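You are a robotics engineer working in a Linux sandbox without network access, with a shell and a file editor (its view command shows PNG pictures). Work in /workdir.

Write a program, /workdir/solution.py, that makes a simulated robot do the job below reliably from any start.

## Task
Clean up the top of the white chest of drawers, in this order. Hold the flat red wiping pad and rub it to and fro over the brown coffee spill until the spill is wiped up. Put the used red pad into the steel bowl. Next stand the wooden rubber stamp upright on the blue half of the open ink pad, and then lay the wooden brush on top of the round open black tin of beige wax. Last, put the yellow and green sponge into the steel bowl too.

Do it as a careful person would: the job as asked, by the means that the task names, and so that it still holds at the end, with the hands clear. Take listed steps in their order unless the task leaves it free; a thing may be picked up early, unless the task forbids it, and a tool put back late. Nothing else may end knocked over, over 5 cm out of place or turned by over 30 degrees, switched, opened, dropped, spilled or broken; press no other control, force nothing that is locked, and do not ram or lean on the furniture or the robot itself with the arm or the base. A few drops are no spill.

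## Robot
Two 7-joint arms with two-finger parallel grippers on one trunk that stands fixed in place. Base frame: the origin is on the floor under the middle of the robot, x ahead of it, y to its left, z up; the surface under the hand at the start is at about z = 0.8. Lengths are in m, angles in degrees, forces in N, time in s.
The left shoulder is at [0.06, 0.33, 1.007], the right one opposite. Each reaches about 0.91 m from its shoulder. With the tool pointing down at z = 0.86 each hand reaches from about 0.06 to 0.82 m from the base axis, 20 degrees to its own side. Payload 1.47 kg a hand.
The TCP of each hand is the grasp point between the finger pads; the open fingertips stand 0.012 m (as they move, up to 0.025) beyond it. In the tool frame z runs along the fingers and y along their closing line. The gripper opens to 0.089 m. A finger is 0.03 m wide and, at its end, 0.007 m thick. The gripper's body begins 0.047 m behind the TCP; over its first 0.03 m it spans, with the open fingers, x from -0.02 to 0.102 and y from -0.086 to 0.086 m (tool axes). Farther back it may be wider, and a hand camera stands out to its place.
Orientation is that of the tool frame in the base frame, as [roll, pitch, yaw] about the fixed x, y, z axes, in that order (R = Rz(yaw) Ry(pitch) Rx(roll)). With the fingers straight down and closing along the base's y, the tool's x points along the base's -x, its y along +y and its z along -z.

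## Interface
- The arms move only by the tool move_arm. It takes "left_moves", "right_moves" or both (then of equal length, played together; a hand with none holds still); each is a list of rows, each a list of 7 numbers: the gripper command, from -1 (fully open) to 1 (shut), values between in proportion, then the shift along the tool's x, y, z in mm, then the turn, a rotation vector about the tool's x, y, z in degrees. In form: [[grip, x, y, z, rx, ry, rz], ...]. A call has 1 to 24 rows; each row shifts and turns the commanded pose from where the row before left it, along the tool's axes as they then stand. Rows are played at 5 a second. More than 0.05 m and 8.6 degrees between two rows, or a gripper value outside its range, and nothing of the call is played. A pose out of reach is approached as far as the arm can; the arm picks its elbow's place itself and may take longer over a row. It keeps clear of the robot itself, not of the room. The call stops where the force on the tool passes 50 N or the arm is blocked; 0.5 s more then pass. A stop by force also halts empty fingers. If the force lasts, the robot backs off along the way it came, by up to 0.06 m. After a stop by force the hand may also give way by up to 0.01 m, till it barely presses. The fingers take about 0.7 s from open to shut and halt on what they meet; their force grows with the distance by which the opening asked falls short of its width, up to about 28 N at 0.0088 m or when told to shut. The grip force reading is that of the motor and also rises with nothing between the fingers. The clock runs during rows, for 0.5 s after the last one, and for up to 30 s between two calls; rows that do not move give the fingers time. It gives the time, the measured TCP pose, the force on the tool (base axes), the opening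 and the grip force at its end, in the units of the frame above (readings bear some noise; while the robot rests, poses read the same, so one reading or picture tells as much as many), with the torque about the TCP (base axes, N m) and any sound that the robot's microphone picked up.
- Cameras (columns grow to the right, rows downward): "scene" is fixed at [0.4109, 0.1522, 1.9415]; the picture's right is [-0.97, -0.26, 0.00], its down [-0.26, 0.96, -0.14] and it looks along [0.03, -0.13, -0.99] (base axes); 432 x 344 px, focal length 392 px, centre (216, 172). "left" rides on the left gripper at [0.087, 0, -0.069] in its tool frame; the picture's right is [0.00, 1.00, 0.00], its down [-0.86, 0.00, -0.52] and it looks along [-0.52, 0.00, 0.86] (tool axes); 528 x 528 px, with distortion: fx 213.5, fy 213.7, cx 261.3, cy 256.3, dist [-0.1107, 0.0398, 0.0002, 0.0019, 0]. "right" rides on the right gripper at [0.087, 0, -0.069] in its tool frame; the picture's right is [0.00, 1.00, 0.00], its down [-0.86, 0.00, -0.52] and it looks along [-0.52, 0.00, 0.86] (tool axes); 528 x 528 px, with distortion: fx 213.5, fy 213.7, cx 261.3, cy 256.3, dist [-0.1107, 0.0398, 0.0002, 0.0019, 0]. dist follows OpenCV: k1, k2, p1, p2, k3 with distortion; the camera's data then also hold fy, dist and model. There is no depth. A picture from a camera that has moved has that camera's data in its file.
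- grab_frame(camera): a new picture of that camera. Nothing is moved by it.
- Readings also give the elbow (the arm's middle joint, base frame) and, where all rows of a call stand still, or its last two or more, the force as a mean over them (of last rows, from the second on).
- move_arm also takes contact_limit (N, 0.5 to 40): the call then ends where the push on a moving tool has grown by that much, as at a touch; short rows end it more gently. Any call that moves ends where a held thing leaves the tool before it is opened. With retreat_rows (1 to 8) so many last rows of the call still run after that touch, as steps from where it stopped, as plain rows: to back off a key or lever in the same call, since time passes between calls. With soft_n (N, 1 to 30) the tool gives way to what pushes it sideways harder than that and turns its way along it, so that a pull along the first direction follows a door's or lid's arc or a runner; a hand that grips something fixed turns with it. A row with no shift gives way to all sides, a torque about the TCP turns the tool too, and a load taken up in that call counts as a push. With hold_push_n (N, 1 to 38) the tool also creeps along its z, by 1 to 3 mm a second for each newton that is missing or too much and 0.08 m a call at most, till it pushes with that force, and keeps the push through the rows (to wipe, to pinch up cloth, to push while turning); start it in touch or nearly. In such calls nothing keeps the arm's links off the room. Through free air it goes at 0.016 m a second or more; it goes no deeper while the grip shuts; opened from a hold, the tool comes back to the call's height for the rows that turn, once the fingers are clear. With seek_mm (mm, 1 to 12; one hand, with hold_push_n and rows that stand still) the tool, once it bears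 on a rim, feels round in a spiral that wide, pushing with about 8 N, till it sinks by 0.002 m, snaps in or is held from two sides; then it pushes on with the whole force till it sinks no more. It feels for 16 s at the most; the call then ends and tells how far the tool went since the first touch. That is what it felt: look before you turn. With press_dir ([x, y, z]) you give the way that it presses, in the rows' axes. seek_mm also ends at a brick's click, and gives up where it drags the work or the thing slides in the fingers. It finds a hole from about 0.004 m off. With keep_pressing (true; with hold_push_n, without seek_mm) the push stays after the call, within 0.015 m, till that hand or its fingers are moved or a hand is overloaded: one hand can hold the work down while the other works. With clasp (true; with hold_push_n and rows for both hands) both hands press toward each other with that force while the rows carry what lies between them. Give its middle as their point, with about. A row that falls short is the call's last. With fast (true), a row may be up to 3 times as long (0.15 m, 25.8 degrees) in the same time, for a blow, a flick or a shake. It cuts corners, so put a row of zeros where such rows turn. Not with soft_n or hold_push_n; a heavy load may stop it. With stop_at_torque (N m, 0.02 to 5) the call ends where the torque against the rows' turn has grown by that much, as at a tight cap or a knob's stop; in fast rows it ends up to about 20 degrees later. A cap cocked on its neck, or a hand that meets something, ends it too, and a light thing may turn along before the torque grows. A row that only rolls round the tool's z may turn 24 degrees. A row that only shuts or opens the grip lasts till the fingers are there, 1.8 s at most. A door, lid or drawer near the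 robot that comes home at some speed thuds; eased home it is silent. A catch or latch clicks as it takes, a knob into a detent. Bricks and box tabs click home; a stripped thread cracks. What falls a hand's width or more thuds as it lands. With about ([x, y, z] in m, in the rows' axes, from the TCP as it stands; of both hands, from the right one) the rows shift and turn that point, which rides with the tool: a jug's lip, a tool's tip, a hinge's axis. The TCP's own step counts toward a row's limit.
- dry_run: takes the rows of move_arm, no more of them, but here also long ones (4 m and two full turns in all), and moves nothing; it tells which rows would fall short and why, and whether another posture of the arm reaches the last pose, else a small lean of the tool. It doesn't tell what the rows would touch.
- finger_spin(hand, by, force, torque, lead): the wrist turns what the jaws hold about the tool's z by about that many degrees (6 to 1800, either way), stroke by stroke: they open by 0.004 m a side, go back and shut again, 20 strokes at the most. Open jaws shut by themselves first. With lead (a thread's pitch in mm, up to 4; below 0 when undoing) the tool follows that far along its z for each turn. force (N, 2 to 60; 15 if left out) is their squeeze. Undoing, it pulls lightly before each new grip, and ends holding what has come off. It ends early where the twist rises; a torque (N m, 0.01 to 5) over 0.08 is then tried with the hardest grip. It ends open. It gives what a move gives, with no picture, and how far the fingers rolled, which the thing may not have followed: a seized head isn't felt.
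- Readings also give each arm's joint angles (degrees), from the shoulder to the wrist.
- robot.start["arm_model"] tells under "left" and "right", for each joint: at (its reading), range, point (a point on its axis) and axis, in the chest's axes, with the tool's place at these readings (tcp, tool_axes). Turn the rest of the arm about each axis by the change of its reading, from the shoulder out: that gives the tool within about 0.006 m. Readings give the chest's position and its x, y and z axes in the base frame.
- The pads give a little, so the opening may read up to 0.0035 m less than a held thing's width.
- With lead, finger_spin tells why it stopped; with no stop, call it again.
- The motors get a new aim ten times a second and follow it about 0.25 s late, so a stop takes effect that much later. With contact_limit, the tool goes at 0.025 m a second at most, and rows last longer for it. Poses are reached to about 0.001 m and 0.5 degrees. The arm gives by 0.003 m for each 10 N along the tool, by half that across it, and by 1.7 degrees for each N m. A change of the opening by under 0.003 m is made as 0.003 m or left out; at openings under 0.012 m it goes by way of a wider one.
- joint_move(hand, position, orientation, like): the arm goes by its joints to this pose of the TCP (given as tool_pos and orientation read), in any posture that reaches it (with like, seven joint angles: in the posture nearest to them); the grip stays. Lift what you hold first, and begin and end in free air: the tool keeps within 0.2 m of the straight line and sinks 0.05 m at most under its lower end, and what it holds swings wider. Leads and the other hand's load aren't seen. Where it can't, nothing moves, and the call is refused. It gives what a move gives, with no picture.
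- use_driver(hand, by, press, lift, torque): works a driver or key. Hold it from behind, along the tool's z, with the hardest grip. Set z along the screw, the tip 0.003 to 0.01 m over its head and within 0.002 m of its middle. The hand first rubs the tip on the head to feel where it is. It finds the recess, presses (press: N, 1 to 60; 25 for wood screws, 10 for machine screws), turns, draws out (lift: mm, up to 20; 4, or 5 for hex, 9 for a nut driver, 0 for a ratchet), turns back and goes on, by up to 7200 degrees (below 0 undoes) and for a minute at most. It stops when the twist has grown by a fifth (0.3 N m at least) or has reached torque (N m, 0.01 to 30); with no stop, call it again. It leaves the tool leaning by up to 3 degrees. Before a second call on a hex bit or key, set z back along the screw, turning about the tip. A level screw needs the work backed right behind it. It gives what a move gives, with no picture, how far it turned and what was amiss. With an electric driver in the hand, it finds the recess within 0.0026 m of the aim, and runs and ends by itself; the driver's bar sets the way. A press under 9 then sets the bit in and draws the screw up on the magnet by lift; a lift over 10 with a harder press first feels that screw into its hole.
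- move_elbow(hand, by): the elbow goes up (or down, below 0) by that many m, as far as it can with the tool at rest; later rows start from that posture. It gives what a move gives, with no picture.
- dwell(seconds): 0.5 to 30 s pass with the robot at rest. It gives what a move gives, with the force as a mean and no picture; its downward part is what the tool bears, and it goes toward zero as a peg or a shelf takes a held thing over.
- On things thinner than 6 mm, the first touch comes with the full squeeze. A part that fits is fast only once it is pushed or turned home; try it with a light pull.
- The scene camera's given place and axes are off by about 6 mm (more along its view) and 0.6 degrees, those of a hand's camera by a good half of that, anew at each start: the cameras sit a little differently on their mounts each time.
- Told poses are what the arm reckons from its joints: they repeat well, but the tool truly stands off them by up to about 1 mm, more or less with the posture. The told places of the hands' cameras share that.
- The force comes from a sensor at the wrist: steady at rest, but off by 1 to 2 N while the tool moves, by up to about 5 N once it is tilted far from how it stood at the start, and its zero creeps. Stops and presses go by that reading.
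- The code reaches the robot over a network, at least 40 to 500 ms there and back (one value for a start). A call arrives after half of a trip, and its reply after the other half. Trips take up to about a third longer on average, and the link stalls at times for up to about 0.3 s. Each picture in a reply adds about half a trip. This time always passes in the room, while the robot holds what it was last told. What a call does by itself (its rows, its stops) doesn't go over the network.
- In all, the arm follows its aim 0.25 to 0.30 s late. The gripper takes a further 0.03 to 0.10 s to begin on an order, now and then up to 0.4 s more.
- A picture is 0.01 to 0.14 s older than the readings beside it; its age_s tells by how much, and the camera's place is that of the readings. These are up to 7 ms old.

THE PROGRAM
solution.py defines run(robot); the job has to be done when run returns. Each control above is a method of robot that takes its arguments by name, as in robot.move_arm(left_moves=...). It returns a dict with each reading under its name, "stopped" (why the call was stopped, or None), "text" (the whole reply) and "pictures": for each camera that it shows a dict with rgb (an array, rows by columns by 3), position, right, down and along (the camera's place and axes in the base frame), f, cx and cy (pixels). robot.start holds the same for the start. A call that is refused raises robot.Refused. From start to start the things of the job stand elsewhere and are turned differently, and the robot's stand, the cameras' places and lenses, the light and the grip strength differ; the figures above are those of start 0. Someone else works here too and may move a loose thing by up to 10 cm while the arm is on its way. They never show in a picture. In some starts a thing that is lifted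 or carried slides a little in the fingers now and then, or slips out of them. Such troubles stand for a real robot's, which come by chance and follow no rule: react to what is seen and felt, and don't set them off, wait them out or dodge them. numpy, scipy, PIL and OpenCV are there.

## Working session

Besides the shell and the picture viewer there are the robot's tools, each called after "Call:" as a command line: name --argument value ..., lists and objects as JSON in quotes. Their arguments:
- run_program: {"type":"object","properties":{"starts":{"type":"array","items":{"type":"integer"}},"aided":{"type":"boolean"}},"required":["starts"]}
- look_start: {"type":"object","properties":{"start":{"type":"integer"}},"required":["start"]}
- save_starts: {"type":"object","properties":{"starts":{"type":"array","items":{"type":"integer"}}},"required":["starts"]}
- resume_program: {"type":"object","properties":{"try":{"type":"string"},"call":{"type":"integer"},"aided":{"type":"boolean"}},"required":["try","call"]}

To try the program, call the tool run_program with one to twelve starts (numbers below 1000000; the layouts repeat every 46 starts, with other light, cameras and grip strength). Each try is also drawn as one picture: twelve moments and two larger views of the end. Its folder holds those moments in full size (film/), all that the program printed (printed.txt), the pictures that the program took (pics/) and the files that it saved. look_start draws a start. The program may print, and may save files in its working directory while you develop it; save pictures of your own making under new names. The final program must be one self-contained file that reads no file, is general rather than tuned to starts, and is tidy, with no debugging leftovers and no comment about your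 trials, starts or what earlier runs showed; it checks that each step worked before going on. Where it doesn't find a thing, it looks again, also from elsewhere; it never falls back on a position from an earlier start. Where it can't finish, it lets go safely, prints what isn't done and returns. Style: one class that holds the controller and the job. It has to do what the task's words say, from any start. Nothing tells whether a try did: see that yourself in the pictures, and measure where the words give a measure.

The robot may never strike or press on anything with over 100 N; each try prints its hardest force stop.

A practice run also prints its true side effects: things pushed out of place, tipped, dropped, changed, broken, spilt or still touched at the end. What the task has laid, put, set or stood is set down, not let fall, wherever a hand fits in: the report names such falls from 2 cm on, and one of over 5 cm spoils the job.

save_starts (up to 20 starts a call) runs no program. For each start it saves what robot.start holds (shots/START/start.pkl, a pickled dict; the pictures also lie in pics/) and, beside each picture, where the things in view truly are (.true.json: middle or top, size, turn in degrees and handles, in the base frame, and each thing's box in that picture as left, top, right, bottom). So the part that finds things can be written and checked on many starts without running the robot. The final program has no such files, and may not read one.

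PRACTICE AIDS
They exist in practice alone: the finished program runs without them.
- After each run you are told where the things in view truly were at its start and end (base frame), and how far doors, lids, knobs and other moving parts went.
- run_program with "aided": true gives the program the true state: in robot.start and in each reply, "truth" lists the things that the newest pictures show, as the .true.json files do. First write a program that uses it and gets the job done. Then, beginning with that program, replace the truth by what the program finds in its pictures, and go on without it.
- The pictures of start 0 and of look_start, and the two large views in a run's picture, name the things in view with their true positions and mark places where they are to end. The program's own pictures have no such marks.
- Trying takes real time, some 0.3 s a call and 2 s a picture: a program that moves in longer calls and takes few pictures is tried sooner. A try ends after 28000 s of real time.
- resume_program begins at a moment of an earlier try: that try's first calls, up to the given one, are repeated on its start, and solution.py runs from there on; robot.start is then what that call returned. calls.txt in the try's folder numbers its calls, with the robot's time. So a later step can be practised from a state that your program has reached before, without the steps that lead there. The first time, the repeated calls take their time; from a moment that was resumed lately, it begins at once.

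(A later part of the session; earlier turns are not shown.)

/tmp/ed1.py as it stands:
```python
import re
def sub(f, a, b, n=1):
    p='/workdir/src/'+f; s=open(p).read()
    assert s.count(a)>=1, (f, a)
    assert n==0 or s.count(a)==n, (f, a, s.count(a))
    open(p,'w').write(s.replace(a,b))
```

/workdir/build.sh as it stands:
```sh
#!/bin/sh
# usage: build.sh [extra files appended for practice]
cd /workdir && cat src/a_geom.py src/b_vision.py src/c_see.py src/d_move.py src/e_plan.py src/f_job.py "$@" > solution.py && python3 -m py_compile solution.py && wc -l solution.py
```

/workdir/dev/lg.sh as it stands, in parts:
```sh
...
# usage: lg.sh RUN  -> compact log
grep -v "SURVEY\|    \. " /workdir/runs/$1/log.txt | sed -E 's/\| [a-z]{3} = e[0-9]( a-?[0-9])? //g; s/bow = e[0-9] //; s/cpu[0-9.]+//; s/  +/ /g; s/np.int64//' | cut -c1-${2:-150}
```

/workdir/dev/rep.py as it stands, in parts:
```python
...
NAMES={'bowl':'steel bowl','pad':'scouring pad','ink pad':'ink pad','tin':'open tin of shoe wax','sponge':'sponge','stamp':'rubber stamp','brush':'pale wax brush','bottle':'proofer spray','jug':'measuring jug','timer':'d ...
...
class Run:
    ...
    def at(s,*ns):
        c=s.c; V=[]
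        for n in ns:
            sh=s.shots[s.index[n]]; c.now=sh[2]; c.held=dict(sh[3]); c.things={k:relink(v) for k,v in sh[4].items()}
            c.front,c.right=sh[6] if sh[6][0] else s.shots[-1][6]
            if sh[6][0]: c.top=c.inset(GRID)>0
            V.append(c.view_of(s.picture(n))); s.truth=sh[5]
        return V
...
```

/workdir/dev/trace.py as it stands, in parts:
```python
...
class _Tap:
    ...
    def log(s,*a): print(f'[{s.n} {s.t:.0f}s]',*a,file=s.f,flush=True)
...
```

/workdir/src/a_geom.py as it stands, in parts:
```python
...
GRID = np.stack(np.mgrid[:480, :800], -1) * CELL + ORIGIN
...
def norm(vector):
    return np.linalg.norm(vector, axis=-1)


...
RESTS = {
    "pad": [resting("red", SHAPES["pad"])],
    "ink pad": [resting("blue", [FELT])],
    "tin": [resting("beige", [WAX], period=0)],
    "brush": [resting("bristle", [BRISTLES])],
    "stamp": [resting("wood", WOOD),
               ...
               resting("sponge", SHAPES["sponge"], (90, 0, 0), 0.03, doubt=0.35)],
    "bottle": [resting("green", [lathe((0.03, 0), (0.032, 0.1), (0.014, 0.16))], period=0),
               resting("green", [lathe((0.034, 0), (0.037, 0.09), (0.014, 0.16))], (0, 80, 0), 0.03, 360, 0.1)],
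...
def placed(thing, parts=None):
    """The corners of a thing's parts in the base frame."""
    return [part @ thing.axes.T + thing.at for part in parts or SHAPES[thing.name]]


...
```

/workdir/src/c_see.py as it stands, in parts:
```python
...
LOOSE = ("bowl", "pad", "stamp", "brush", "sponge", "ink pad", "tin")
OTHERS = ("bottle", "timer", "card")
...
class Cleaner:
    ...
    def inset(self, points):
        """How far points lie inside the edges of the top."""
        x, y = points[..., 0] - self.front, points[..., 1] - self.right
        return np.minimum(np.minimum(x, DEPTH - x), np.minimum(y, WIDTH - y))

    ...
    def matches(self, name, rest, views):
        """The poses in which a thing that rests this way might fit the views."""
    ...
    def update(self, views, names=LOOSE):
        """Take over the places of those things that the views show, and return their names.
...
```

```bash
cd /workdir; sed -n '1,/PICK brush/p' runs/027_start19/log.txt | sed -E 's/\| [a-z]{3} = e[0-9]( a-?[0-9])? //g; s/bow = e[0-9] //; s/cpu[0-9.]+//; s/  +/ /g' | cut -c1-170
```

```text
[2 0s] see 2 bow q0.40 e7 | bot - | tim q0.89 e2 | car q0.92 e5 | sta q0.73 rest1 e44! a2 | bru q0.89 e5 a-0 | spo q0.96 e4 | ink q0.95 e6 a-0 | tin q0.90 e6 | jug q0.45 
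[2 0s] top 0.291 -0.395 spill (np.int64(0), array([nan, nan]))
[2 0s] SURVEY
[4 0s] see 2 sta q0.73 rest1 e43! a-4 | bru q0.88 e5 a-0 | spo q0.96 e4 | ink q0.95 e6 a0 | tin q0.90 e6 
[4 0s] done: ['pad'] pad z 0.846
[4 0s] PICK stamp left [ 0.567 -0.015 0.832 -99. -25. -0. ] -> [ 0.673 0.239 0.872 79.25 65. 0. ]
[8 113s] see 2 | sta q0.93 rest1 e45! a-1 | bru q0.89 e4 a-1 | tin q0.99 e6 
[10 118s] . left 9 {'contact_limit': 2.5} [ 0.567 -0.013 0.832] F [-0.1 -0.2 0. ] gap 0.0481 0.0 
[11 119s] . left 1 {} [ 0.567 -0.013 0.832] F [-0.1 0. 0.3] gap 0.0311 27.5 
[16 129s] see 2 | spo q0.99 e2 | ink - 
[16 129s] SIGHT ink pad
[19 132s] see 2 
[21 135s] . left 1 {} [0.669 0.217 0.907] F [ 0.2 0. -0.6] gap 0.0308 28.0 
[21 135s] LOWER stamp [ 0.673 0.239 0.872 79.25 65. 0. ]
[22 138s] . left 11 {'contact_limit': 2.5} [0.673 0.241 0.868] F [0. 0.4 0.3] gap 0.0308 27.6 the row's line, as far along as the tool got
[23 140s] . left 1 {} [0.673 0.241 0.868] F [0.2 0.2 0. ] gap 0.056 0.0 
[26 142s] see 2 | sta q0.98 e2 a-1 | spo q0.98 e1 
[26 142s] SURVEY
[28 150s] . joint_move left 
[30 150s] see 2 sta = e2 a-1 | spo q0.96 e4 
[30 150s] done: ['pad', 'stamp'] pad z 0.846
[30 150s] PICK brush left [ 0.443 -0.04 0.832 -5.25 40. -0. ] -> [ 0.729 0.006 0.85 -60. 40. -0. ]
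```

```bash
cd /workdir; cat > /tmp/d9.py <<'EOF'
exec(open('/workdir/dev/rep.py').read())
runs=[os.path.basename(os.path.dirname(f)) for f in sorted(glob.glob('/workdir/runs/*/shots.pkl'))]
seen=set()
for run in runs[::-1]:
    st=int(run.split('start')[1])
    if st in seen or int(run[:3])<12 or int(run[:3]) in (15,16,17,19,21,22,24,27): continue
    seen.add(st)
    if len(seen)%2!=int(sys.argv[1]): continue
    R=Run(run); V=R.at(-1,-2,3,4)
    c=R.c; c.things={}; c.top=c.inset(GRID)>0; c.update(V,LOOSE[:1]); T=R.shots[-1][5]; out=[]
    for n in OTHERS:
        true=np.array(T[NAMES[n]]['centre'][:2]); o=[]
        for k,rest in enumerate(RESTS[n]):
            m=c.matches(n,rest,V); cen=lambda t:np.concatenate(placed(t)).mean(0)[:2]
            good=[t.quality for t in m if norm(cen(t)-true)<0.08]; bad=[t.quality for t in m if norm(cen(t)-true)>=0.08]
            o.append(f'{max(good,default=0):.2f}/{max(bad,default=0):.2f}')
        out.append(n[:3]+' '+' '.join(o))
    print(st,' | '.join(out),flush=True)
EOF
(python3 /tmp/d9.py 0 > /tmp/o0 2>&1 & python3 /tmp/d9.py 1 > /tmp/o1 2>&1; wait); cat /tmp/o0 /tmp/o1 | sort -n; echo; grep -h "see 4 bow" runs/02[0356]*/log.txt | grep -o "[a-z]\{3\} \(q[0-9.]*\|-\)" | sort | awk '{a[$1]=a[$1]" "$2} END{for(k in a) print k, a[k]}' | sed 's/q0//g' | cut -c1-80
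```

```text
0 bot 0.48/0.34 0.00/0.20 | tim 0.85/-0.18 | car 0.90/0.12
1 bot 0.57/0.22 0.00/0.32 | tim 0.79/-0.21 | car 0.89/0.14
2 bot 0.67/0.36 0.00/0.38 | tim 0.81/-0.15 | car 0.89/0.07
3 bot 0.65/0.32 0.00/0.34 | tim 0.72/-0.17 | car 0.87/0.10
4 bot 0.58/0.25 0.00/0.29 | tim 0.83/-0.21 | car 0.90/0.20
5 bot 0.59/0.26 0.00/0.23 | tim 0.80/-0.16 | car 0.88/0.15
6 bot 0.56/0.39 0.00/0.38 | tim 0.78/-0.18 | car 0.83/0.08
7 bot 0.46/0.27 0.00/0.34 | tim 0.81/-0.09 | car 0.83/0.10
8 bot 0.47/0.20 0.00/0.20 | tim 0.87/-0.04 | car 0.88/0.11
9 bot 0.00/0.48 0.76/0.56 | tim 0.76/-0.07 | car 0.86/0.08
10 bot 0.49/0.13 0.00/0.20 | tim 0.79/-0.23 | car 0.89/0.25
11 bot 0.50/0.31 0.00/0.21 | tim 0.82/-0.17 | car 0.88/0.13
12 bot 0.57/0.08 0.00/0.27 | tim 0.85/-0.17 | car 0.89/0.22
13 bot 0.54/0.30 0.00/0.23 | tim 0.76/-0.26 | car 0.87/0.11
14 bot 0.51/0.33 0.00/0.30 | tim 0.80/-0.08 | car 0.86/0.09
15 bot 0.61/0.18 0.00/0.00 | tim 0.79/-0.24 | car 0.88/0.07
16 bot 0.60/0.30 0.00/0.34 | tim 0.78/-0.20 | car 0.85/0.00
17 bot 0.25/0.45 0.67/0.50 | tim 0.80/-0.16 | car 0.83/0.06
18 bot 0.62/0.39 0.00/0.36 | tim 0.82/-0.16 | car 0.89/0.07
19 bot 0.53/0.27 0.00/0.23 | tim 0.84/-0.10 | car 0.89/0.12
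23 bot 0.48/0.35 0.00/0.35 | tim 0.84/-0.19 | car 0.90/0.09
25 bot 0.66/0.58 0.77/0.62 | tim 0.86/-0.20 | car 0.90/0.09
31 bot 0.58/0.18 0.00/0.34 | tim 0.82/-0.08 | car 0.90/0.15
33 bot 0.59/0.19 0.00/0.27 | tim 0.81/-0.17 | car 0.87/0.14
42 bot 0.61/0.18 0.00/0.32 | tim 0.82/-0.15 | car 0.88/0.10
45 bot 0.54/0.23 0.00/0.26 | tim 0.70/-0.21 | car 0.83/0.13

tim  .61 .70 .76 .77 .77 .78 .78 .78 .79 .79 .80 .80 .80 .81 .81 .81 .82 .82 .82
ink  .66 .77 .77 .78 .81 .82 .83 .83 .84 .85 .85 .86 .86 .86 .87 .88 .89 .89 .89
tin  - .71 .74 .74 .74 .81 .82 .82 .84 .85 .85 .85 .86 .86 .88 .89 .90 .90 .91 .
bot  - - - - .50 .51 .53 .54 .54 .56 .56 .58 .58 .59 .59 .60 .61 .61 .62 .66 .67
pad  .81 .84 .84 .84 .87 .87 .87 .88 .88 .88 .88 .88 .88 .88 .88 .89 .89 .89 .89
car  .74 .82 .83 .83 .83 .83 .83 .85 .86 .87 .87 .87 .88 .88 .88 .88 .88 .88 .89
spo  .74 .80 .81 .83 .83 .83 .84 .84 .84 .84 .85 .86 .86 .88 .89 .89 .90 .90 .90
bow  .35 .36 .39 .40 .41 .42 .42 .42 .42 .42 .43 .44 .45 .45 .45 .45 .46 .46 .47
bru  .69 .71 .71 .72 .72 .75 .76 .77 .78 .78 .78 .78 .79 .80 .82 .82 .84 .84 .84
sta  .63 .77 .77 .77 .77 .78 .78 .79 .81 .83 .84 .84 .84 .84 .84 .86 .86 .88 .88
jug  - - - .38 .45 .46 .50 .50 .50 .51 .51 .51 .52 .54 .54 .54 .56 .57 .58 .59 .
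```

```bash
cd /workdir; python3 - <<'EOF'
exec(open('/tmp/ed1.py').read())
sub('a_geom.py','''(0.014, 0.16))], period=0),''','''(0.014, 0.16))], period=0, least=0.25),''')
EOF
./build.sh dev/trace.py
cat > dev/sum.sh <<'EOF'
#!/bin/sh
# usage: sum.sh NNN -> events of note in each run
for d in /workdir/runs/$1_start*; do
  echo "== $(basename $d): $(grep -o 'PICK [a-z]*\|SHOVE [a-z]*\|SIGHT [a-z]*\|SEEK.*\|SHED\|STROKE\|TROUBLE [^[]*' $d/log.txt | sed 's/PICK //' | tr '\n' ',' | cut -c1-400) miss: $(grep -m1 'see 4' $d/log.txt | grep -o '[a-z]\{3\} -' | tr '\n' ' ') padz $(grep -m1 "done: \['pad" $d/log.txt | sed 's/.*pad z//')"
done
EOF
chmod +x dev/sum.sh; dev/sum.sh 026
```

```text
1699 solution.py
== 026_start11: pad,STROKE,SHED,stamp,brush,sponge,sponge, miss:  padz  0.845
== 026_start13: pad,STROKE,SHED,stamp,TROUBLE the stamp slipped out of the fingers ,stamp,TROUBLE a finger met something beside the stamp ,stamp,TROUBLE the stamp slipped out of the fingers ,stamp,brush,sponge,sponge, miss:  padz  0.84
== 026_start14: pad,STROKE,SHED,stamp,brush,sponge,sponge, miss:  padz  0.847
== 026_start15: pad,STROKE,SHED,stamp,brush,sponge, miss:  padz  0.846
== 026_start16: pad,STROKE,SHED,stamp,brush,sponge, miss:  padz  0.846
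== 026_start19: pad,STROKE,SHED,stamp,TROUBLE the stamp slipped out of the fingers ,SHOVE stamp,TROUBLE no way to get at the stamp ,SHOVE stamp,TROUBLE no way to get at the stamp ,SHOVE stamp,TROUBLE no way to get at the stamp ,SHOVE stamp,TROUBLE no way to get at the stamp ,SHOVE stamp,TROUBLE no way to get at the stamp ,SHOVE stamp,TROUBLE no way to get at the stamp ,SHOVE stamp,TROUBLE no way to get at the sta miss:  padz  0.846
== 026_start6: pad,STROKE,SHED,stamp,brush,sponge, miss:  padz  0.847
== 026_start7: pad,STROKE,SHED,stamp,brush,SIGHT tin,sponge, miss: bot -  padz  0.846
```

Call:
run_program --starts '[20,21,22,24,26,27,28,29]' --aided true

```text
start 20: the program ran to its end; ended at 182 s after 109 calls; force stops 0; side effects: none; picture: runs/028_start20/film.png
truly, at the start (base frame, m): scouring pad middle [0.385, -0.176, 0.805], turned 90.0 degrees; steel bowl middle [0.645, -0.328, 0.848], turned -147.0 degrees; rubber stamp middle [0.502, 0.358, 0.839], turned -108.0 degrees; ink pad middle [0.602, 0.237, 0.807], turned 111.0 degrees; pale wax brush middle [0.771, 0.143, 0.818], turned 152.0 degrees; open tin of shoe wax middle [0.702, -0.037, 0.809], turned 16.0 degrees; sponge middle [0.366, 0.172, 0.816]; proofer spray trigger middle [0.43, -0.351, 0.98], turned to -0.0 degrees (shut 0.0, open 20.0); proofer spray middle [0.43, -0.382, 0.912], turned -90.0 degrees; job card middle [0.43, 0.3, 0.801], turned -85.0 degrees; ink pad lid middle [0.534, 0.21, 0.802], turned to 180.0 degrees (shut 0.0, open 180.0)
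truly, at the end (base frame, m): scouring pad middle [0.651, -0.338, 0.822]; steel bowl middle [0.645, -0.329, 0.848], turned -147.0 degrees; rubber stamp middle [0.601, 0.236, 0.853], turned -71.0 degrees; ink pad middle [0.602, 0.237, 0.807], turned 111.0 degrees; pale wax brush middle [0.703, -0.037, 0.836], turned 150.0 degrees; open tin of shoe wax middle [0.702, -0.037, 0.809], turned 16.0 degrees; sponge middle [0.641, -0.33, 0.837], turned 77.0 degrees; proofer spray trigger middle [0.43, -0.351, 0.98], turned to -0.0 degrees (shut 0.0, open 20.0); proofer spray middle [0.43, -0.382, 0.912], turned -90.0 degrees; job card middle [0.43, 0.3, 0.801], turned -85.0 degrees; measuring jug middle [0.635, 0.44, 0.872], turned 0.0 degrees; navy shoelace middle [0.473, 0.477, 0.802]; ink pad lid middle [0.534, 0.21, 0.802], turned to 180.0 degrees (shut 0.0, open 180.0); dial middle [0.71, 0.3, 0.848], turned to 0.0 degrees (shut 0.0, open 355.0)
truly, parts that move: proofer spray trigger turns from 0 (shut) to 20 (open) degrees: -0 at the start, -0 to -0 on the way, -0 at the end; ink pad lid turns from 0 (shut) to 180 (open) degrees: 180 at the start, 180 to 180 on the way, 180 at the end; dial turns from 0 (shut) to 355 (open) degrees: 0 at the start, 0 to 0 on the way, 0 at the end; top right supply chest drawer slides from 0 (shut) to 393 (open) mm: 0 at the start, 0 to 0 on the way, 0 at the end; second right supply chest drawer slides from 0 (shut) to 393 (open) mm: 0 at the start, 0 to 0 on the way, 0 at the end; hot tap turns from 0 (shut) to 85 (open) degrees: 0 at the start, 0 to 0 on the way, 0 at the end; top left supply chest drawer slides from 0 (shut) to 393 (open) mm: 0 at the start, 0 to 0 on the way, 0 at the end; second left supply chest drawer slides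 from 0 (shut) to 393 (open) mm: 0 at the start, 0 to 0 on the way, 0 at the end
Trouble: the brush is no longer to be had with the left hand
All done.

start 21: the program ran to its end; ended at 222 s after 127 calls; force stops 0; side effects: none; picture: runs/028_start21/film.png
truly, at the start (base frame, m): scouring pad middle [0.429, -0.226, 0.805], turned 117.0 degrees; steel bowl middle [0.672, -0.346, 0.848], turned -96.0 degrees; rubber stamp middle [0.397, -0.098, 0.839], turned -173.0 degrees; ink pad middle [0.414, 0.095, 0.807], turned -55.0 degrees; pale wax brush middle [0.643, -0.047, 0.818], turned -57.0 degrees; open tin of shoe wax middle [0.803, -0.059, 0.809], turned -102.0 degrees; sponge middle [0.772, 0.122, 0.816]; proofer spray trigger middle [0.43, -0.401, 0.98], turned to -0.0 degrees (shut 0.0, open 20.0); ink pad lid middle [0.474, 0.137, 0.802], turned to 180.0 degrees (shut 0.0, open 180.0); job card middle [0.43, 0.25, 0.801], turned -85.0 degrees; proofer spray middle [0.43, -0.432, 0.912], turned -90.0 degrees; cream cleaner middle [0.676, -0.186, 1.513], turned -91.0 degrees
truly, at the end (base frame, m): scouring pad middle [0.669, -0.357, 0.826]; steel bowl middle [0.672, -0.346, 0.848], turned -96.0 degrees; rubber stamp middle [0.42, 0.099, 0.853], turned 121.0 degrees; ink pad middle [0.414, 0.095, 0.807], turned -55.0 degrees; pale wax brush middle [0.791, -0.058, 0.836], turned -20.0 degrees; open tin of shoe wax middle [0.803, -0.059, 0.809], turned -102.0 degrees; sponge middle [0.673, -0.341, 0.837], turned -32.0 degrees; proofer spray middle [0.43, -0.432, 0.912], turned -90.0 degrees; job card middle [0.43, 0.25, 0.801], turned -85.0 degrees; measuring jug middle [0.635, 0.39, 0.872], turned 0.0 degrees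; navy shoelace middle [0.473, 0.427, 0.802]; ink pad lid middle [0.474, 0.137, 0.802], turned to 180.0 degrees (shut 0.0, open 180.0); dial middle [0.71, 0.25, 0.848], turned to 0.0 degrees (shut 0.0, open 355.0)
truly, parts that move: proofer spray trigger turns from 0 (shut) to 20 (open) degrees: -0 at the start, -0 to -0 on the way, -0 at the end; ink pad lid turns from 0 (shut) to 180 (open) degrees: 180 at the start, 180 to 180 on the way, 180 at the end; dial turns from 0 (shut) to 355 (open) degrees: 0 at the start, 0 to 0 on the way, 0 at the end
All done.

start 22: the program ran to its end; ended at 196 s after 118 calls; force stops 0; side effects: none; picture: runs/028_start22/film.png
truly, at the start (base frame, m): scouring pad middle [0.345, -0.242, 0.805], turned -86.0 degrees; steel bowl middle [0.586, -0.376, 0.848], turned -107.0 degrees; rubber stamp middle [0.314, 0.034, 0.839], turned 22.0 degrees; ink pad middle [0.501, 0.114, 0.807], turned -56.0 degrees; pale wax brush middle [0.73, -0.097, 0.818], turned -97.0 degrees; open tin of shoe wax middle [0.712, 0.089, 0.809], turned -113.0 degrees; sponge middle [0.47, 0.23, 0.816]; proofer spray trigger middle [0.38, -0.401, 0.98], turned to -0.0 degrees (shut 0.0, open 20.0); proofer spray middle [0.38, -0.432, 0.912], turned -90.0 degrees; job card middle [0.38, 0.25, 0.801], turned -85.0 degrees
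truly, at the end (base frame, m): scouring pad middle [0.579, -0.364, 0.832]; steel bowl middle [0.586, -0.376, 0.848], turned -107.0 degrees; rubber stamp middle [0.496, 0.107, 0.853], turned -58.0 degrees; ink pad middle [0.501, 0.114, 0.807], turned -56.0 degrees; pale wax brush middle [0.712, 0.104, 0.836], turned -100.0 degrees; open tin of shoe wax middle [0.712, 0.089, 0.809], turned -113.0 degrees; sponge middle [0.591, -0.39, 0.839], turned -2.0 degrees; proofer spray middle [0.38, -0.432, 0.912], turned -90.0 degrees; measuring jug middle [0.585, 0.39, 0.872], turned 0.0 degrees; job card middle [0.38, 0.25, 0.801], turned -85.0 degrees; navy shoelace middle [0.423, 0.427, 0.802]; dial middle [0.66, 0.25, 0.848], turned to 0.0 degrees (shut 0.0, open 355.0); ink pad lid middle [0.562, 0.155, 0.802], turned to 180.0 degrees (shut 0.0, open 180.0); cream cleaner middle [0.626, -0.186, 1.513], turned -91.0 degrees; kitchen timer middle [0.66, 0.25, 0.817], turned -90.0 degrees
truly, parts that move: proofer spray trigger turns from 0 (shut) to 20 (open) degrees: -0 at the start, -0 to -0 on the way, -0 at the end; dial turns from 0 (shut) to 355 (open) degrees: 0 at the start, 0 to 0 on the way, 0 at the end; ink pad lid turns from 0 (shut) to 180 (open) degrees: 180 at the start, 180 to 180 on the way, 180 at the end; top right supply chest drawer slides from 0 (shut) to 393 (open) mm: 0 at the start, 0 to 0 on the way, 0 at the end; second right supply chest drawer slides from 0 (shut) to 393 (open) mm: 0 at the start, 0 to 0 on the way, 0 at the end; top left supply chest drawer slides from 0 (shut) to 393 (open) mm: 0 at the start, 0 to 0 on the way, 0 at the end; second left supply chest drawer slides from 0 (shut) to 393 (open) mm: 0 at the start, 0 to 0 on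 the way, 0 at the end; hot tap turns from 0 (shut) to 85 (open) degrees: 0 at the start, 0 to 0 on the way, 0 at the end
Trouble: the grip missed the pad
All done.

start 24: the program ran to its end; ended at 222 s after 124 calls; force stops 0; side effects: none; picture: runs/028_start24/film.png
truly, at the start (base frame, m): scouring pad middle [0.353, -0.191, 0.805], turned 8.0 degrees; steel bowl middle [0.651, -0.256, 0.848], turned -175.0 degrees; rubber stamp middle [0.42, 0.163, 0.839], turned 172.0 degrees; ink pad middle [0.554, 0.151, 0.807], turned -165.0 degrees; pale wax brush middle [0.562, -0.022, 0.818], turned 15.0 degrees; open tin of shoe wax middle [0.714, 0.142, 0.809], turned -113.0 degrees; sponge middle [0.484, 0.28, 0.816]; proofer spray trigger middle [0.38, -0.351, 0.98], turned to -0.0 degrees (shut 0.0, open 20.0); cream cleaner middle [0.626, -0.136, 1.513], turned -91.0 degrees; proofer spray middle [0.38, -0.382, 0.912], turned -90.0 degrees; job card middle [0.38, 0.3, 0.801], turned -85.0 degrees
truly, at the end (base frame, m): scouring pad middle [0.65, -0.262, 0.821]; steel bowl middle [0.652, -0.259, 0.848], turned -175.0 degrees; rubber stamp middle [0.558, 0.153, 0.853], turned -164.0 degrees; ink pad middle [0.554, 0.151, 0.807], turned -165.0 degrees; pale wax brush middle [0.717, 0.138, 0.836], turned 30.0 degrees; open tin of shoe wax middle [0.714, 0.142, 0.809], turned -113.0 degrees; sponge middle [0.651, -0.258, 0.838], turned -50.0 degrees; proofer spray trigger middle [0.38, -0.351, 0.98], turned to -0.0 degrees (shut 0.0, open 20.0); proofer spray middle [0.38, -0.382, 0.912], turned -90.0 degrees; measuring jug middle [0.585, 0.44, 0.872], turned 0.0 degrees; job card middle [0.38, 0.3, 0.801], turned -85.0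 degrees; navy shoelace middle [0.423, 0.477, 0.802]; dial middle [0.66, 0.3, 0.848], turned to 0.0 degrees (shut 0.0, open 355.0); kitchen timer middle [0.66, 0.3, 0.817], turned -90.0 degrees
truly, parts that move: proofer spray trigger turns from 0 (shut) to 20 (open) degrees: -0 at the start, -0 to -0 on the way, -0 at the end; dial turns from 0 (shut) to 355 (open) degrees: 0 at the start, 0 to 0 on the way, 0 at the end; ink pad lid turns from 0 (shut) to 180 (open) degrees: 180 at the start, 180 to 180 on the way, 180 at the end
All done.

start 26: the program ran to its end; ended at 236 s after 131 calls; force stops 0; side effects: none; picture: runs/028_start26/film.png
truly, at the start (base frame, m): scouring pad middle [0.414, -0.101, 0.805], turned 43.0 degrees; steel bowl middle [0.71, -0.263, 0.848], turned 109.0 degrees; rubber stamp middle [0.443, 0.158, 0.839], turned 146.0 degrees; ink pad middle [0.718, 0.202, 0.807], turned -128.0 degrees; pale wax brush middle [0.68, -0.003, 0.818], turned 24.0 degrees; open tin of shoe wax middle [0.792, 0.01, 0.809], turned -126.0 degrees; sponge middle [0.585, 0.3, 0.816]; proofer spray trigger middle [0.43, -0.301, 0.98], turned to -0.0 degrees (shut 0.0, open 20.0); proofer spray middle [0.43, -0.332, 0.912], turned -90.0 degrees; job card middle [0.43, 0.35, 0.801], turned -85.0 degrees
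truly, at the end (base frame, m): scouring pad middle [0.713, -0.244, 0.826]; steel bowl middle [0.712, -0.254, 0.848], turned 109.0 degrees; rubber stamp middle [0.711, 0.202, 0.853], turned -129.0 degrees; ink pad middle [0.718, 0.202, 0.807], turned -128.0 degrees; pale wax brush middle [0.784, 0.01, 0.836], turned 30.0 degrees; open tin of shoe wax middle [0.792, 0.01, 0.809], turned -126.0 degrees; sponge middle [0.716, -0.247, 0.847], turned 120.0 degrees; proofer spray trigger middle [0.43, -0.301, 0.98], turned to -0.0 degrees (shut 0.0, open 20.0); proofer spray middle [0.43, -0.332, 0.912], turned -90.0 degrees; job card middle [0.43, 0.35, 0.801], turned -85.0 degrees; measuring jug middle [0.635, 0.49, 0.872], turned 0.0 degrees; navy shoelace middle [0.473, 0.527, 0.802]; dial middle [0.71, 0.35, 0.848], turned to 0.0 degrees (shut 0.0, open 355.0)
truly, parts that move: proofer spray trigger turns from 0 (shut) to 20 (open) degrees: -0 at the start, -0 to -0 on the way, -0 at the end; dial turns from 0 (shut) to 355 (open) degrees: 0 at the start, 0 to 0 on the way, 0 at the end; top right supply chest drawer slides from 0 (shut) to 393 (open) mm: 0 at the start, 0 to 0 on the way, 0 at the end; ink pad lid turns from 0 (shut) to 180 (open) degrees: 180 at the start, 180 to 180 on the way, 180 at the end; second right supply chest drawer slides from 0 (shut) to 393 (open) mm: 0 at the start, 0 to 0 on the way, 0 at the end; hot tap turns from 0 (shut) to 85 (open) degrees: 0 at the start, 0 to 0 on the way, 0 at the end; tap spout turns from 0 (shut) to 60 (open) degrees: 0 at the start, 0 to 0 on the way, 0 at the end
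All done.

start 27: the program ran to its end; ended at 180 s after 103 calls; force stops 0; side effects: none; picture: runs/028_start27/film.png
truly, at the start (base frame, m): scouring pad middle [0.364, -0.215, 0.805], turned -15.0 degrees; steel bowl middle [0.624, -0.343, 0.848], turned -60.0 degrees; rubber stamp middle [0.357, -0.019, 0.839], turned -115.0 degrees; ink pad middle [0.639, 0.072, 0.807], turned 33.0 degrees; pale wax brush middle [0.576, -0.081, 0.818], turned -45.0 degrees; open tin of shoe wax middle [0.757, -0.098, 0.809], turned -11.0 degrees; sponge middle [0.489, 0.252, 0.816]; proofer spray trigger middle [0.38, -0.401, 0.98], turned to -0.0 degrees (shut 0.0, open 20.0); proofer spray middle [0.38, -0.432, 0.912], turned -90.0 degrees; job card middle [0.38, 0.25, 0.801], turned -85.0 degrees; ink pad lid middle [0.6, 0.133, 0.802], turned to 180.0 degrees (shut 0.0, open 180.0)
truly, at the end (base frame, m): scouring pad middle [0.621, -0.36, 0.822]; steel bowl middle [0.621, -0.351, 0.848], turned -60.0 degrees; rubber stamp middle [0.636, 0.072, 0.853], turned -147.0 degrees; ink pad middle [0.639, 0.072, 0.807], turned 33.0 degrees; pale wax brush middle [0.747, -0.097, 0.836], turned -20.0 degrees; open tin of shoe wax middle [0.757, -0.098, 0.809], turned -11.0 degrees; sponge middle [0.621, -0.349, 0.837], turned -147.0 degrees; proofer spray trigger middle [0.38, -0.401, 0.98], turned to -0.0 degrees (shut 0.0, open 20.0); proofer spray middle [0.38, -0.432, 0.912], turned -90.0 degrees; measuring jug middle [0.585, 0.39, 0.872], turned 0.0 degrees; job card middle [0.38, 0.25, 0.801], turned -85.0 degrees; navy shoelace middle [0.423, 0.427, 0.802]; dial middle [0.66, 0.25, 0.848], turned to 0.0 degrees (shut 0.0, open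 355.0); kitchen timer middle [0.66, 0.25, 0.817], turned -90.0 degrees
truly, parts that move: proofer spray trigger turns from 0 (shut) to 20 (open) degrees: -0 at the start, -0 to -0 on the way, -0 at the end; ink pad lid turns from 0 (shut) to 180 (open) degrees: 180 at the start, 180 to 180 on the way, 180 at the end; dial turns from 0 (shut) to 355 (open) degrees: 0 at the start, 0 to 0 on the way, 0 at the end
All done.

start 28: the program ran to its end; ended at 213 s after 127 calls; force stops 0; side effects: none; picture: runs/028_start28/film.png
truly, at the start (base frame, m): scouring pad middle [0.365, -0.135, 0.805], turned 83.0 degrees; steel bowl middle [0.655, -0.309, 0.848], turned -4.0 degrees; rubber stamp middle [0.434, 0.098, 0.839], turned 41.0 degrees; ink pad middle [0.642, 0.139, 0.807], turned -90.0 degrees; pale wax brush middle [0.604, 0.035, 0.818], turned 94.0 degrees; open tin of shoe wax middle [0.75, -0.051, 0.809], turned -50.0 degrees; sponge middle [0.479, 0.305, 0.816]; proofer spray trigger middle [0.38, -0.351, 0.98], turned to -0.0 degrees (shut 0.0, open 20.0); proofer spray middle [0.38, -0.382, 0.912], turned -90.0 degrees; job card middle [0.38, 0.3, 0.801], turned -85.0 degrees; cream cleaner middle [0.626, -0.136, 1.513], turned -91.0 degrees
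truly, at the end (base frame, m): scouring pad middle [0.646, -0.314, 0.821]; steel bowl middle [0.654, -0.31, 0.848], turned -4.0 degrees; rubber stamp middle [0.638, 0.138, 0.853], turned 89.0 degrees; ink pad middle [0.642, 0.139, 0.807], turned -90.0 degrees; pale wax brush middle [0.737, -0.052, 0.836], turned 20.0 degrees; open tin of shoe wax middle [0.75, -0.051, 0.809], turned -49.0 degrees; sponge middle [0.658, -0.313, 0.837], turned 58.0 degrees; proofer spray trigger middle [0.38, -0.351, 0.98], turned to -0.0 degrees (shut 0.0, open 20.0); proofer spray middle [0.38, -0.382, 0.912], turned -90.0 degrees; measuring jug middle [0.585, 0.44, 0.872], turned 0.0 degrees; job card middle [0.38, 0.3, 0.801], turned -85.0 degrees; navy shoelace middle [0.423, 0.477, 0.802]; dial middle [0.66, 0.3, 0.848], turned to 0.0 degrees (shut 0.0, open 355.0); kitchen timer middle [0.66, 0.3, 0.817], turned -90.0 degrees
truly, parts that move: proofer spray trigger turns from 0 (shut) to 20 (open) degrees: -0 at the start, -0 to -0 on the way, -0 at the end; dial turns from 0 (shut) to 355 (open) degrees: 0 at the start, 0 to 0 on the way, 0 at the end; top right supply chest drawer slides from 0 (shut) to 393 (open) mm: 0 at the start, 0 to 0 on the way, 0 at the end; ink pad lid turns from 0 (shut) to 180 (open) degrees: 180 at the start, 180 to 180 on the way, 180 at the end
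All done.

start 29: the program ran to its end; ended at 235 s after 134 calls; force stops 0; side effects: none; picture: runs/028_start29/film.png
truly, at the start (base frame, m): scouring pad middle [0.411, -0.123, 0.805], turned 5.0 degrees; steel bowl middle [0.662, -0.294, 0.848], turned 160.0 degrees; rubber stamp middle [0.644, -0.003, 0.839], turned -29.0 degrees; ink pad middle [0.805, 0.098, 0.807], turned 81.0 degrees; pale wax brush middle [0.584, 0.107, 0.818], turned 55.0 degrees; open tin of shoe wax middle [0.796, -0.052, 0.809], turned -46.0 degrees; sponge middle [0.575, 0.258, 0.816]; proofer spray trigger middle [0.43, -0.351, 0.98], turned to -0.0 degrees (shut 0.0, open 20.0); proofer spray middle [0.43, -0.382, 0.912], turned -90.0 degrees; job card middle [0.43, 0.3, 0.801], turned -85.0 degrees
truly, at the end (base frame, m): scouring pad middle [0.667, -0.301, 0.831]; steel bowl middle [0.663, -0.298, 0.848], turned 159.0 degrees; rubber stamp middle [0.802, 0.092, 0.853], turned -99.0 degrees; ink pad middle [0.805, 0.098, 0.807], turned 81.0 degrees; pale wax brush middle [0.782, -0.053, 0.836], turned 150.0 degrees; open tin of shoe wax middle [0.796, -0.052, 0.809], turned -46.0 degrees; sponge middle [0.665, -0.293, 0.851], turned -61.0 degrees; proofer spray trigger middle [0.43, -0.351, 0.98], turned to -0.0 degrees (shut 0.0, open 20.0); proofer spray middle [0.43, -0.382, 0.912], turned -90.0 degrees; job card middle [0.43, 0.3, 0.801], turned -85.0 degrees; measuring jug middle [0.635, 0.44, 0.872], turned 0.0 degrees; navy shoelace middle [0.473, 0.477, 0.802]; dial middle [0.71, 0.3, 0.848], turned to 0.0 degrees (shut 0.0, open 355.0)
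truly, parts that move: proofer spray trigger turns from 0 (shut) to 20 (open) degrees: -0 at the start, -0 to -0 on the way, -0 at the end; dial turns from 0 (shut) to 355 (open) degrees: 0 at the start, 0 to 0 on the way, 0 at the end; top right supply chest drawer slides from 0 (shut) to 393 (open) mm: 0 at the start, 0 to 0 on the way, 0 at the end; ink pad lid turns from 0 (shut) to 180 (open) degrees: 180 at the start, 180 to 180 on the way, 180 at the end; second right supply chest drawer slides from 0 (shut) to 393 (open) mm: 0 at the start, 0 to 0 on the way, 0 at the end
All done.
```

```bash
cd /workdir; ls; ls dev runs | head -120; wc -l src/*.py; dev/sum.sh 028
```

```text
__pycache__
build.sh
dev
pics
runs
shots
solution.py
src
src_013
src_014
start0
view
dev:
_all.py
c1.py
c2.py
c3.py
c4.py
common.py
e1.py
e2.py
e3.py
e4.py
e5.py
e6.py
e7.py
e8.py
e9.py
fake.py
k2.py
kin.py
lg.sh
mc.py
mc2.sh
mont.py
p1.py
p2.py
p3.py
p4.py
padonly.py
q1.py
q2.py
rep.py
resume.py
sum.sh
t1.py
t2.py
t3.py
t4.py
trace.py
v.py
w.py
xlib.py

runs:
004_start0
005_start0
006_start0
006_start1
007_start0
008_start0
009_start0
010_start0
011_start0
012_start46
012_start47
012_start48
012_start49
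013_start0
013_start1
014_start10
014_start2
014_start3
014_start4
014_start5
014_start8
015_start4
016_start10
017_start10
018_start10
018_start3
018_start9
019_start3
020_start12
020_start17
020_start18
020_start31
021_start31
022_start31
023_start17
023_start23
023_start25
023_start33
023_start42
023_start45
024_start17
025_start17
025_start23
025_start31
025_start33
025_start6
025_start8
026_start11
026_start13
026_start14
026_start15
026_start16
026_start19
026_start6
026_start7
027_start19
028_start20
028_start21
028_start22
028_start24
028_start26
028_start27
028_start28
028_start29
  386 src/a_geom.py
  219 src/b_vision.py
  193 src/c_see.py
  248 src/d_move.py
  226 src/e_plan.py
  351 src/f_job.py
 1623 total
== 028_start20: pad,STROKE,SHED,stamp,brush,TROUBLE the brush is no longer to be had with the left hand ,brush,sponge, miss:  padz  0.847
== 028_start21: pad,STROKE,SHED,stamp,brush,sponge,sponge, miss:  padz  0.847
== 028_start22: pad,TROUBLE the grip missed the pad ,pad,STROKE,SHED,stamp,brush,sponge, miss:  padz  0.846
== 028_start24: pad,STROKE,SHED,stamp,brush,sponge,sponge, miss:  padz  0.847
== 028_start26: pad,STROKE,SHED,stamp,brush,sponge,sponge, miss:  padz  0.839
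== 028_start27: pad,STROKE,SHED,stamp,brush,sponge, miss:  padz  0.847
== 028_start28: pad,STROKE,SHED,stamp,brush,sponge,sponge, miss:  padz  0.846
== 028_start29: pad,STROKE,SHED,stamp,brush,SIGHT tin,sponge,sponge, miss:  padz  0.84
```

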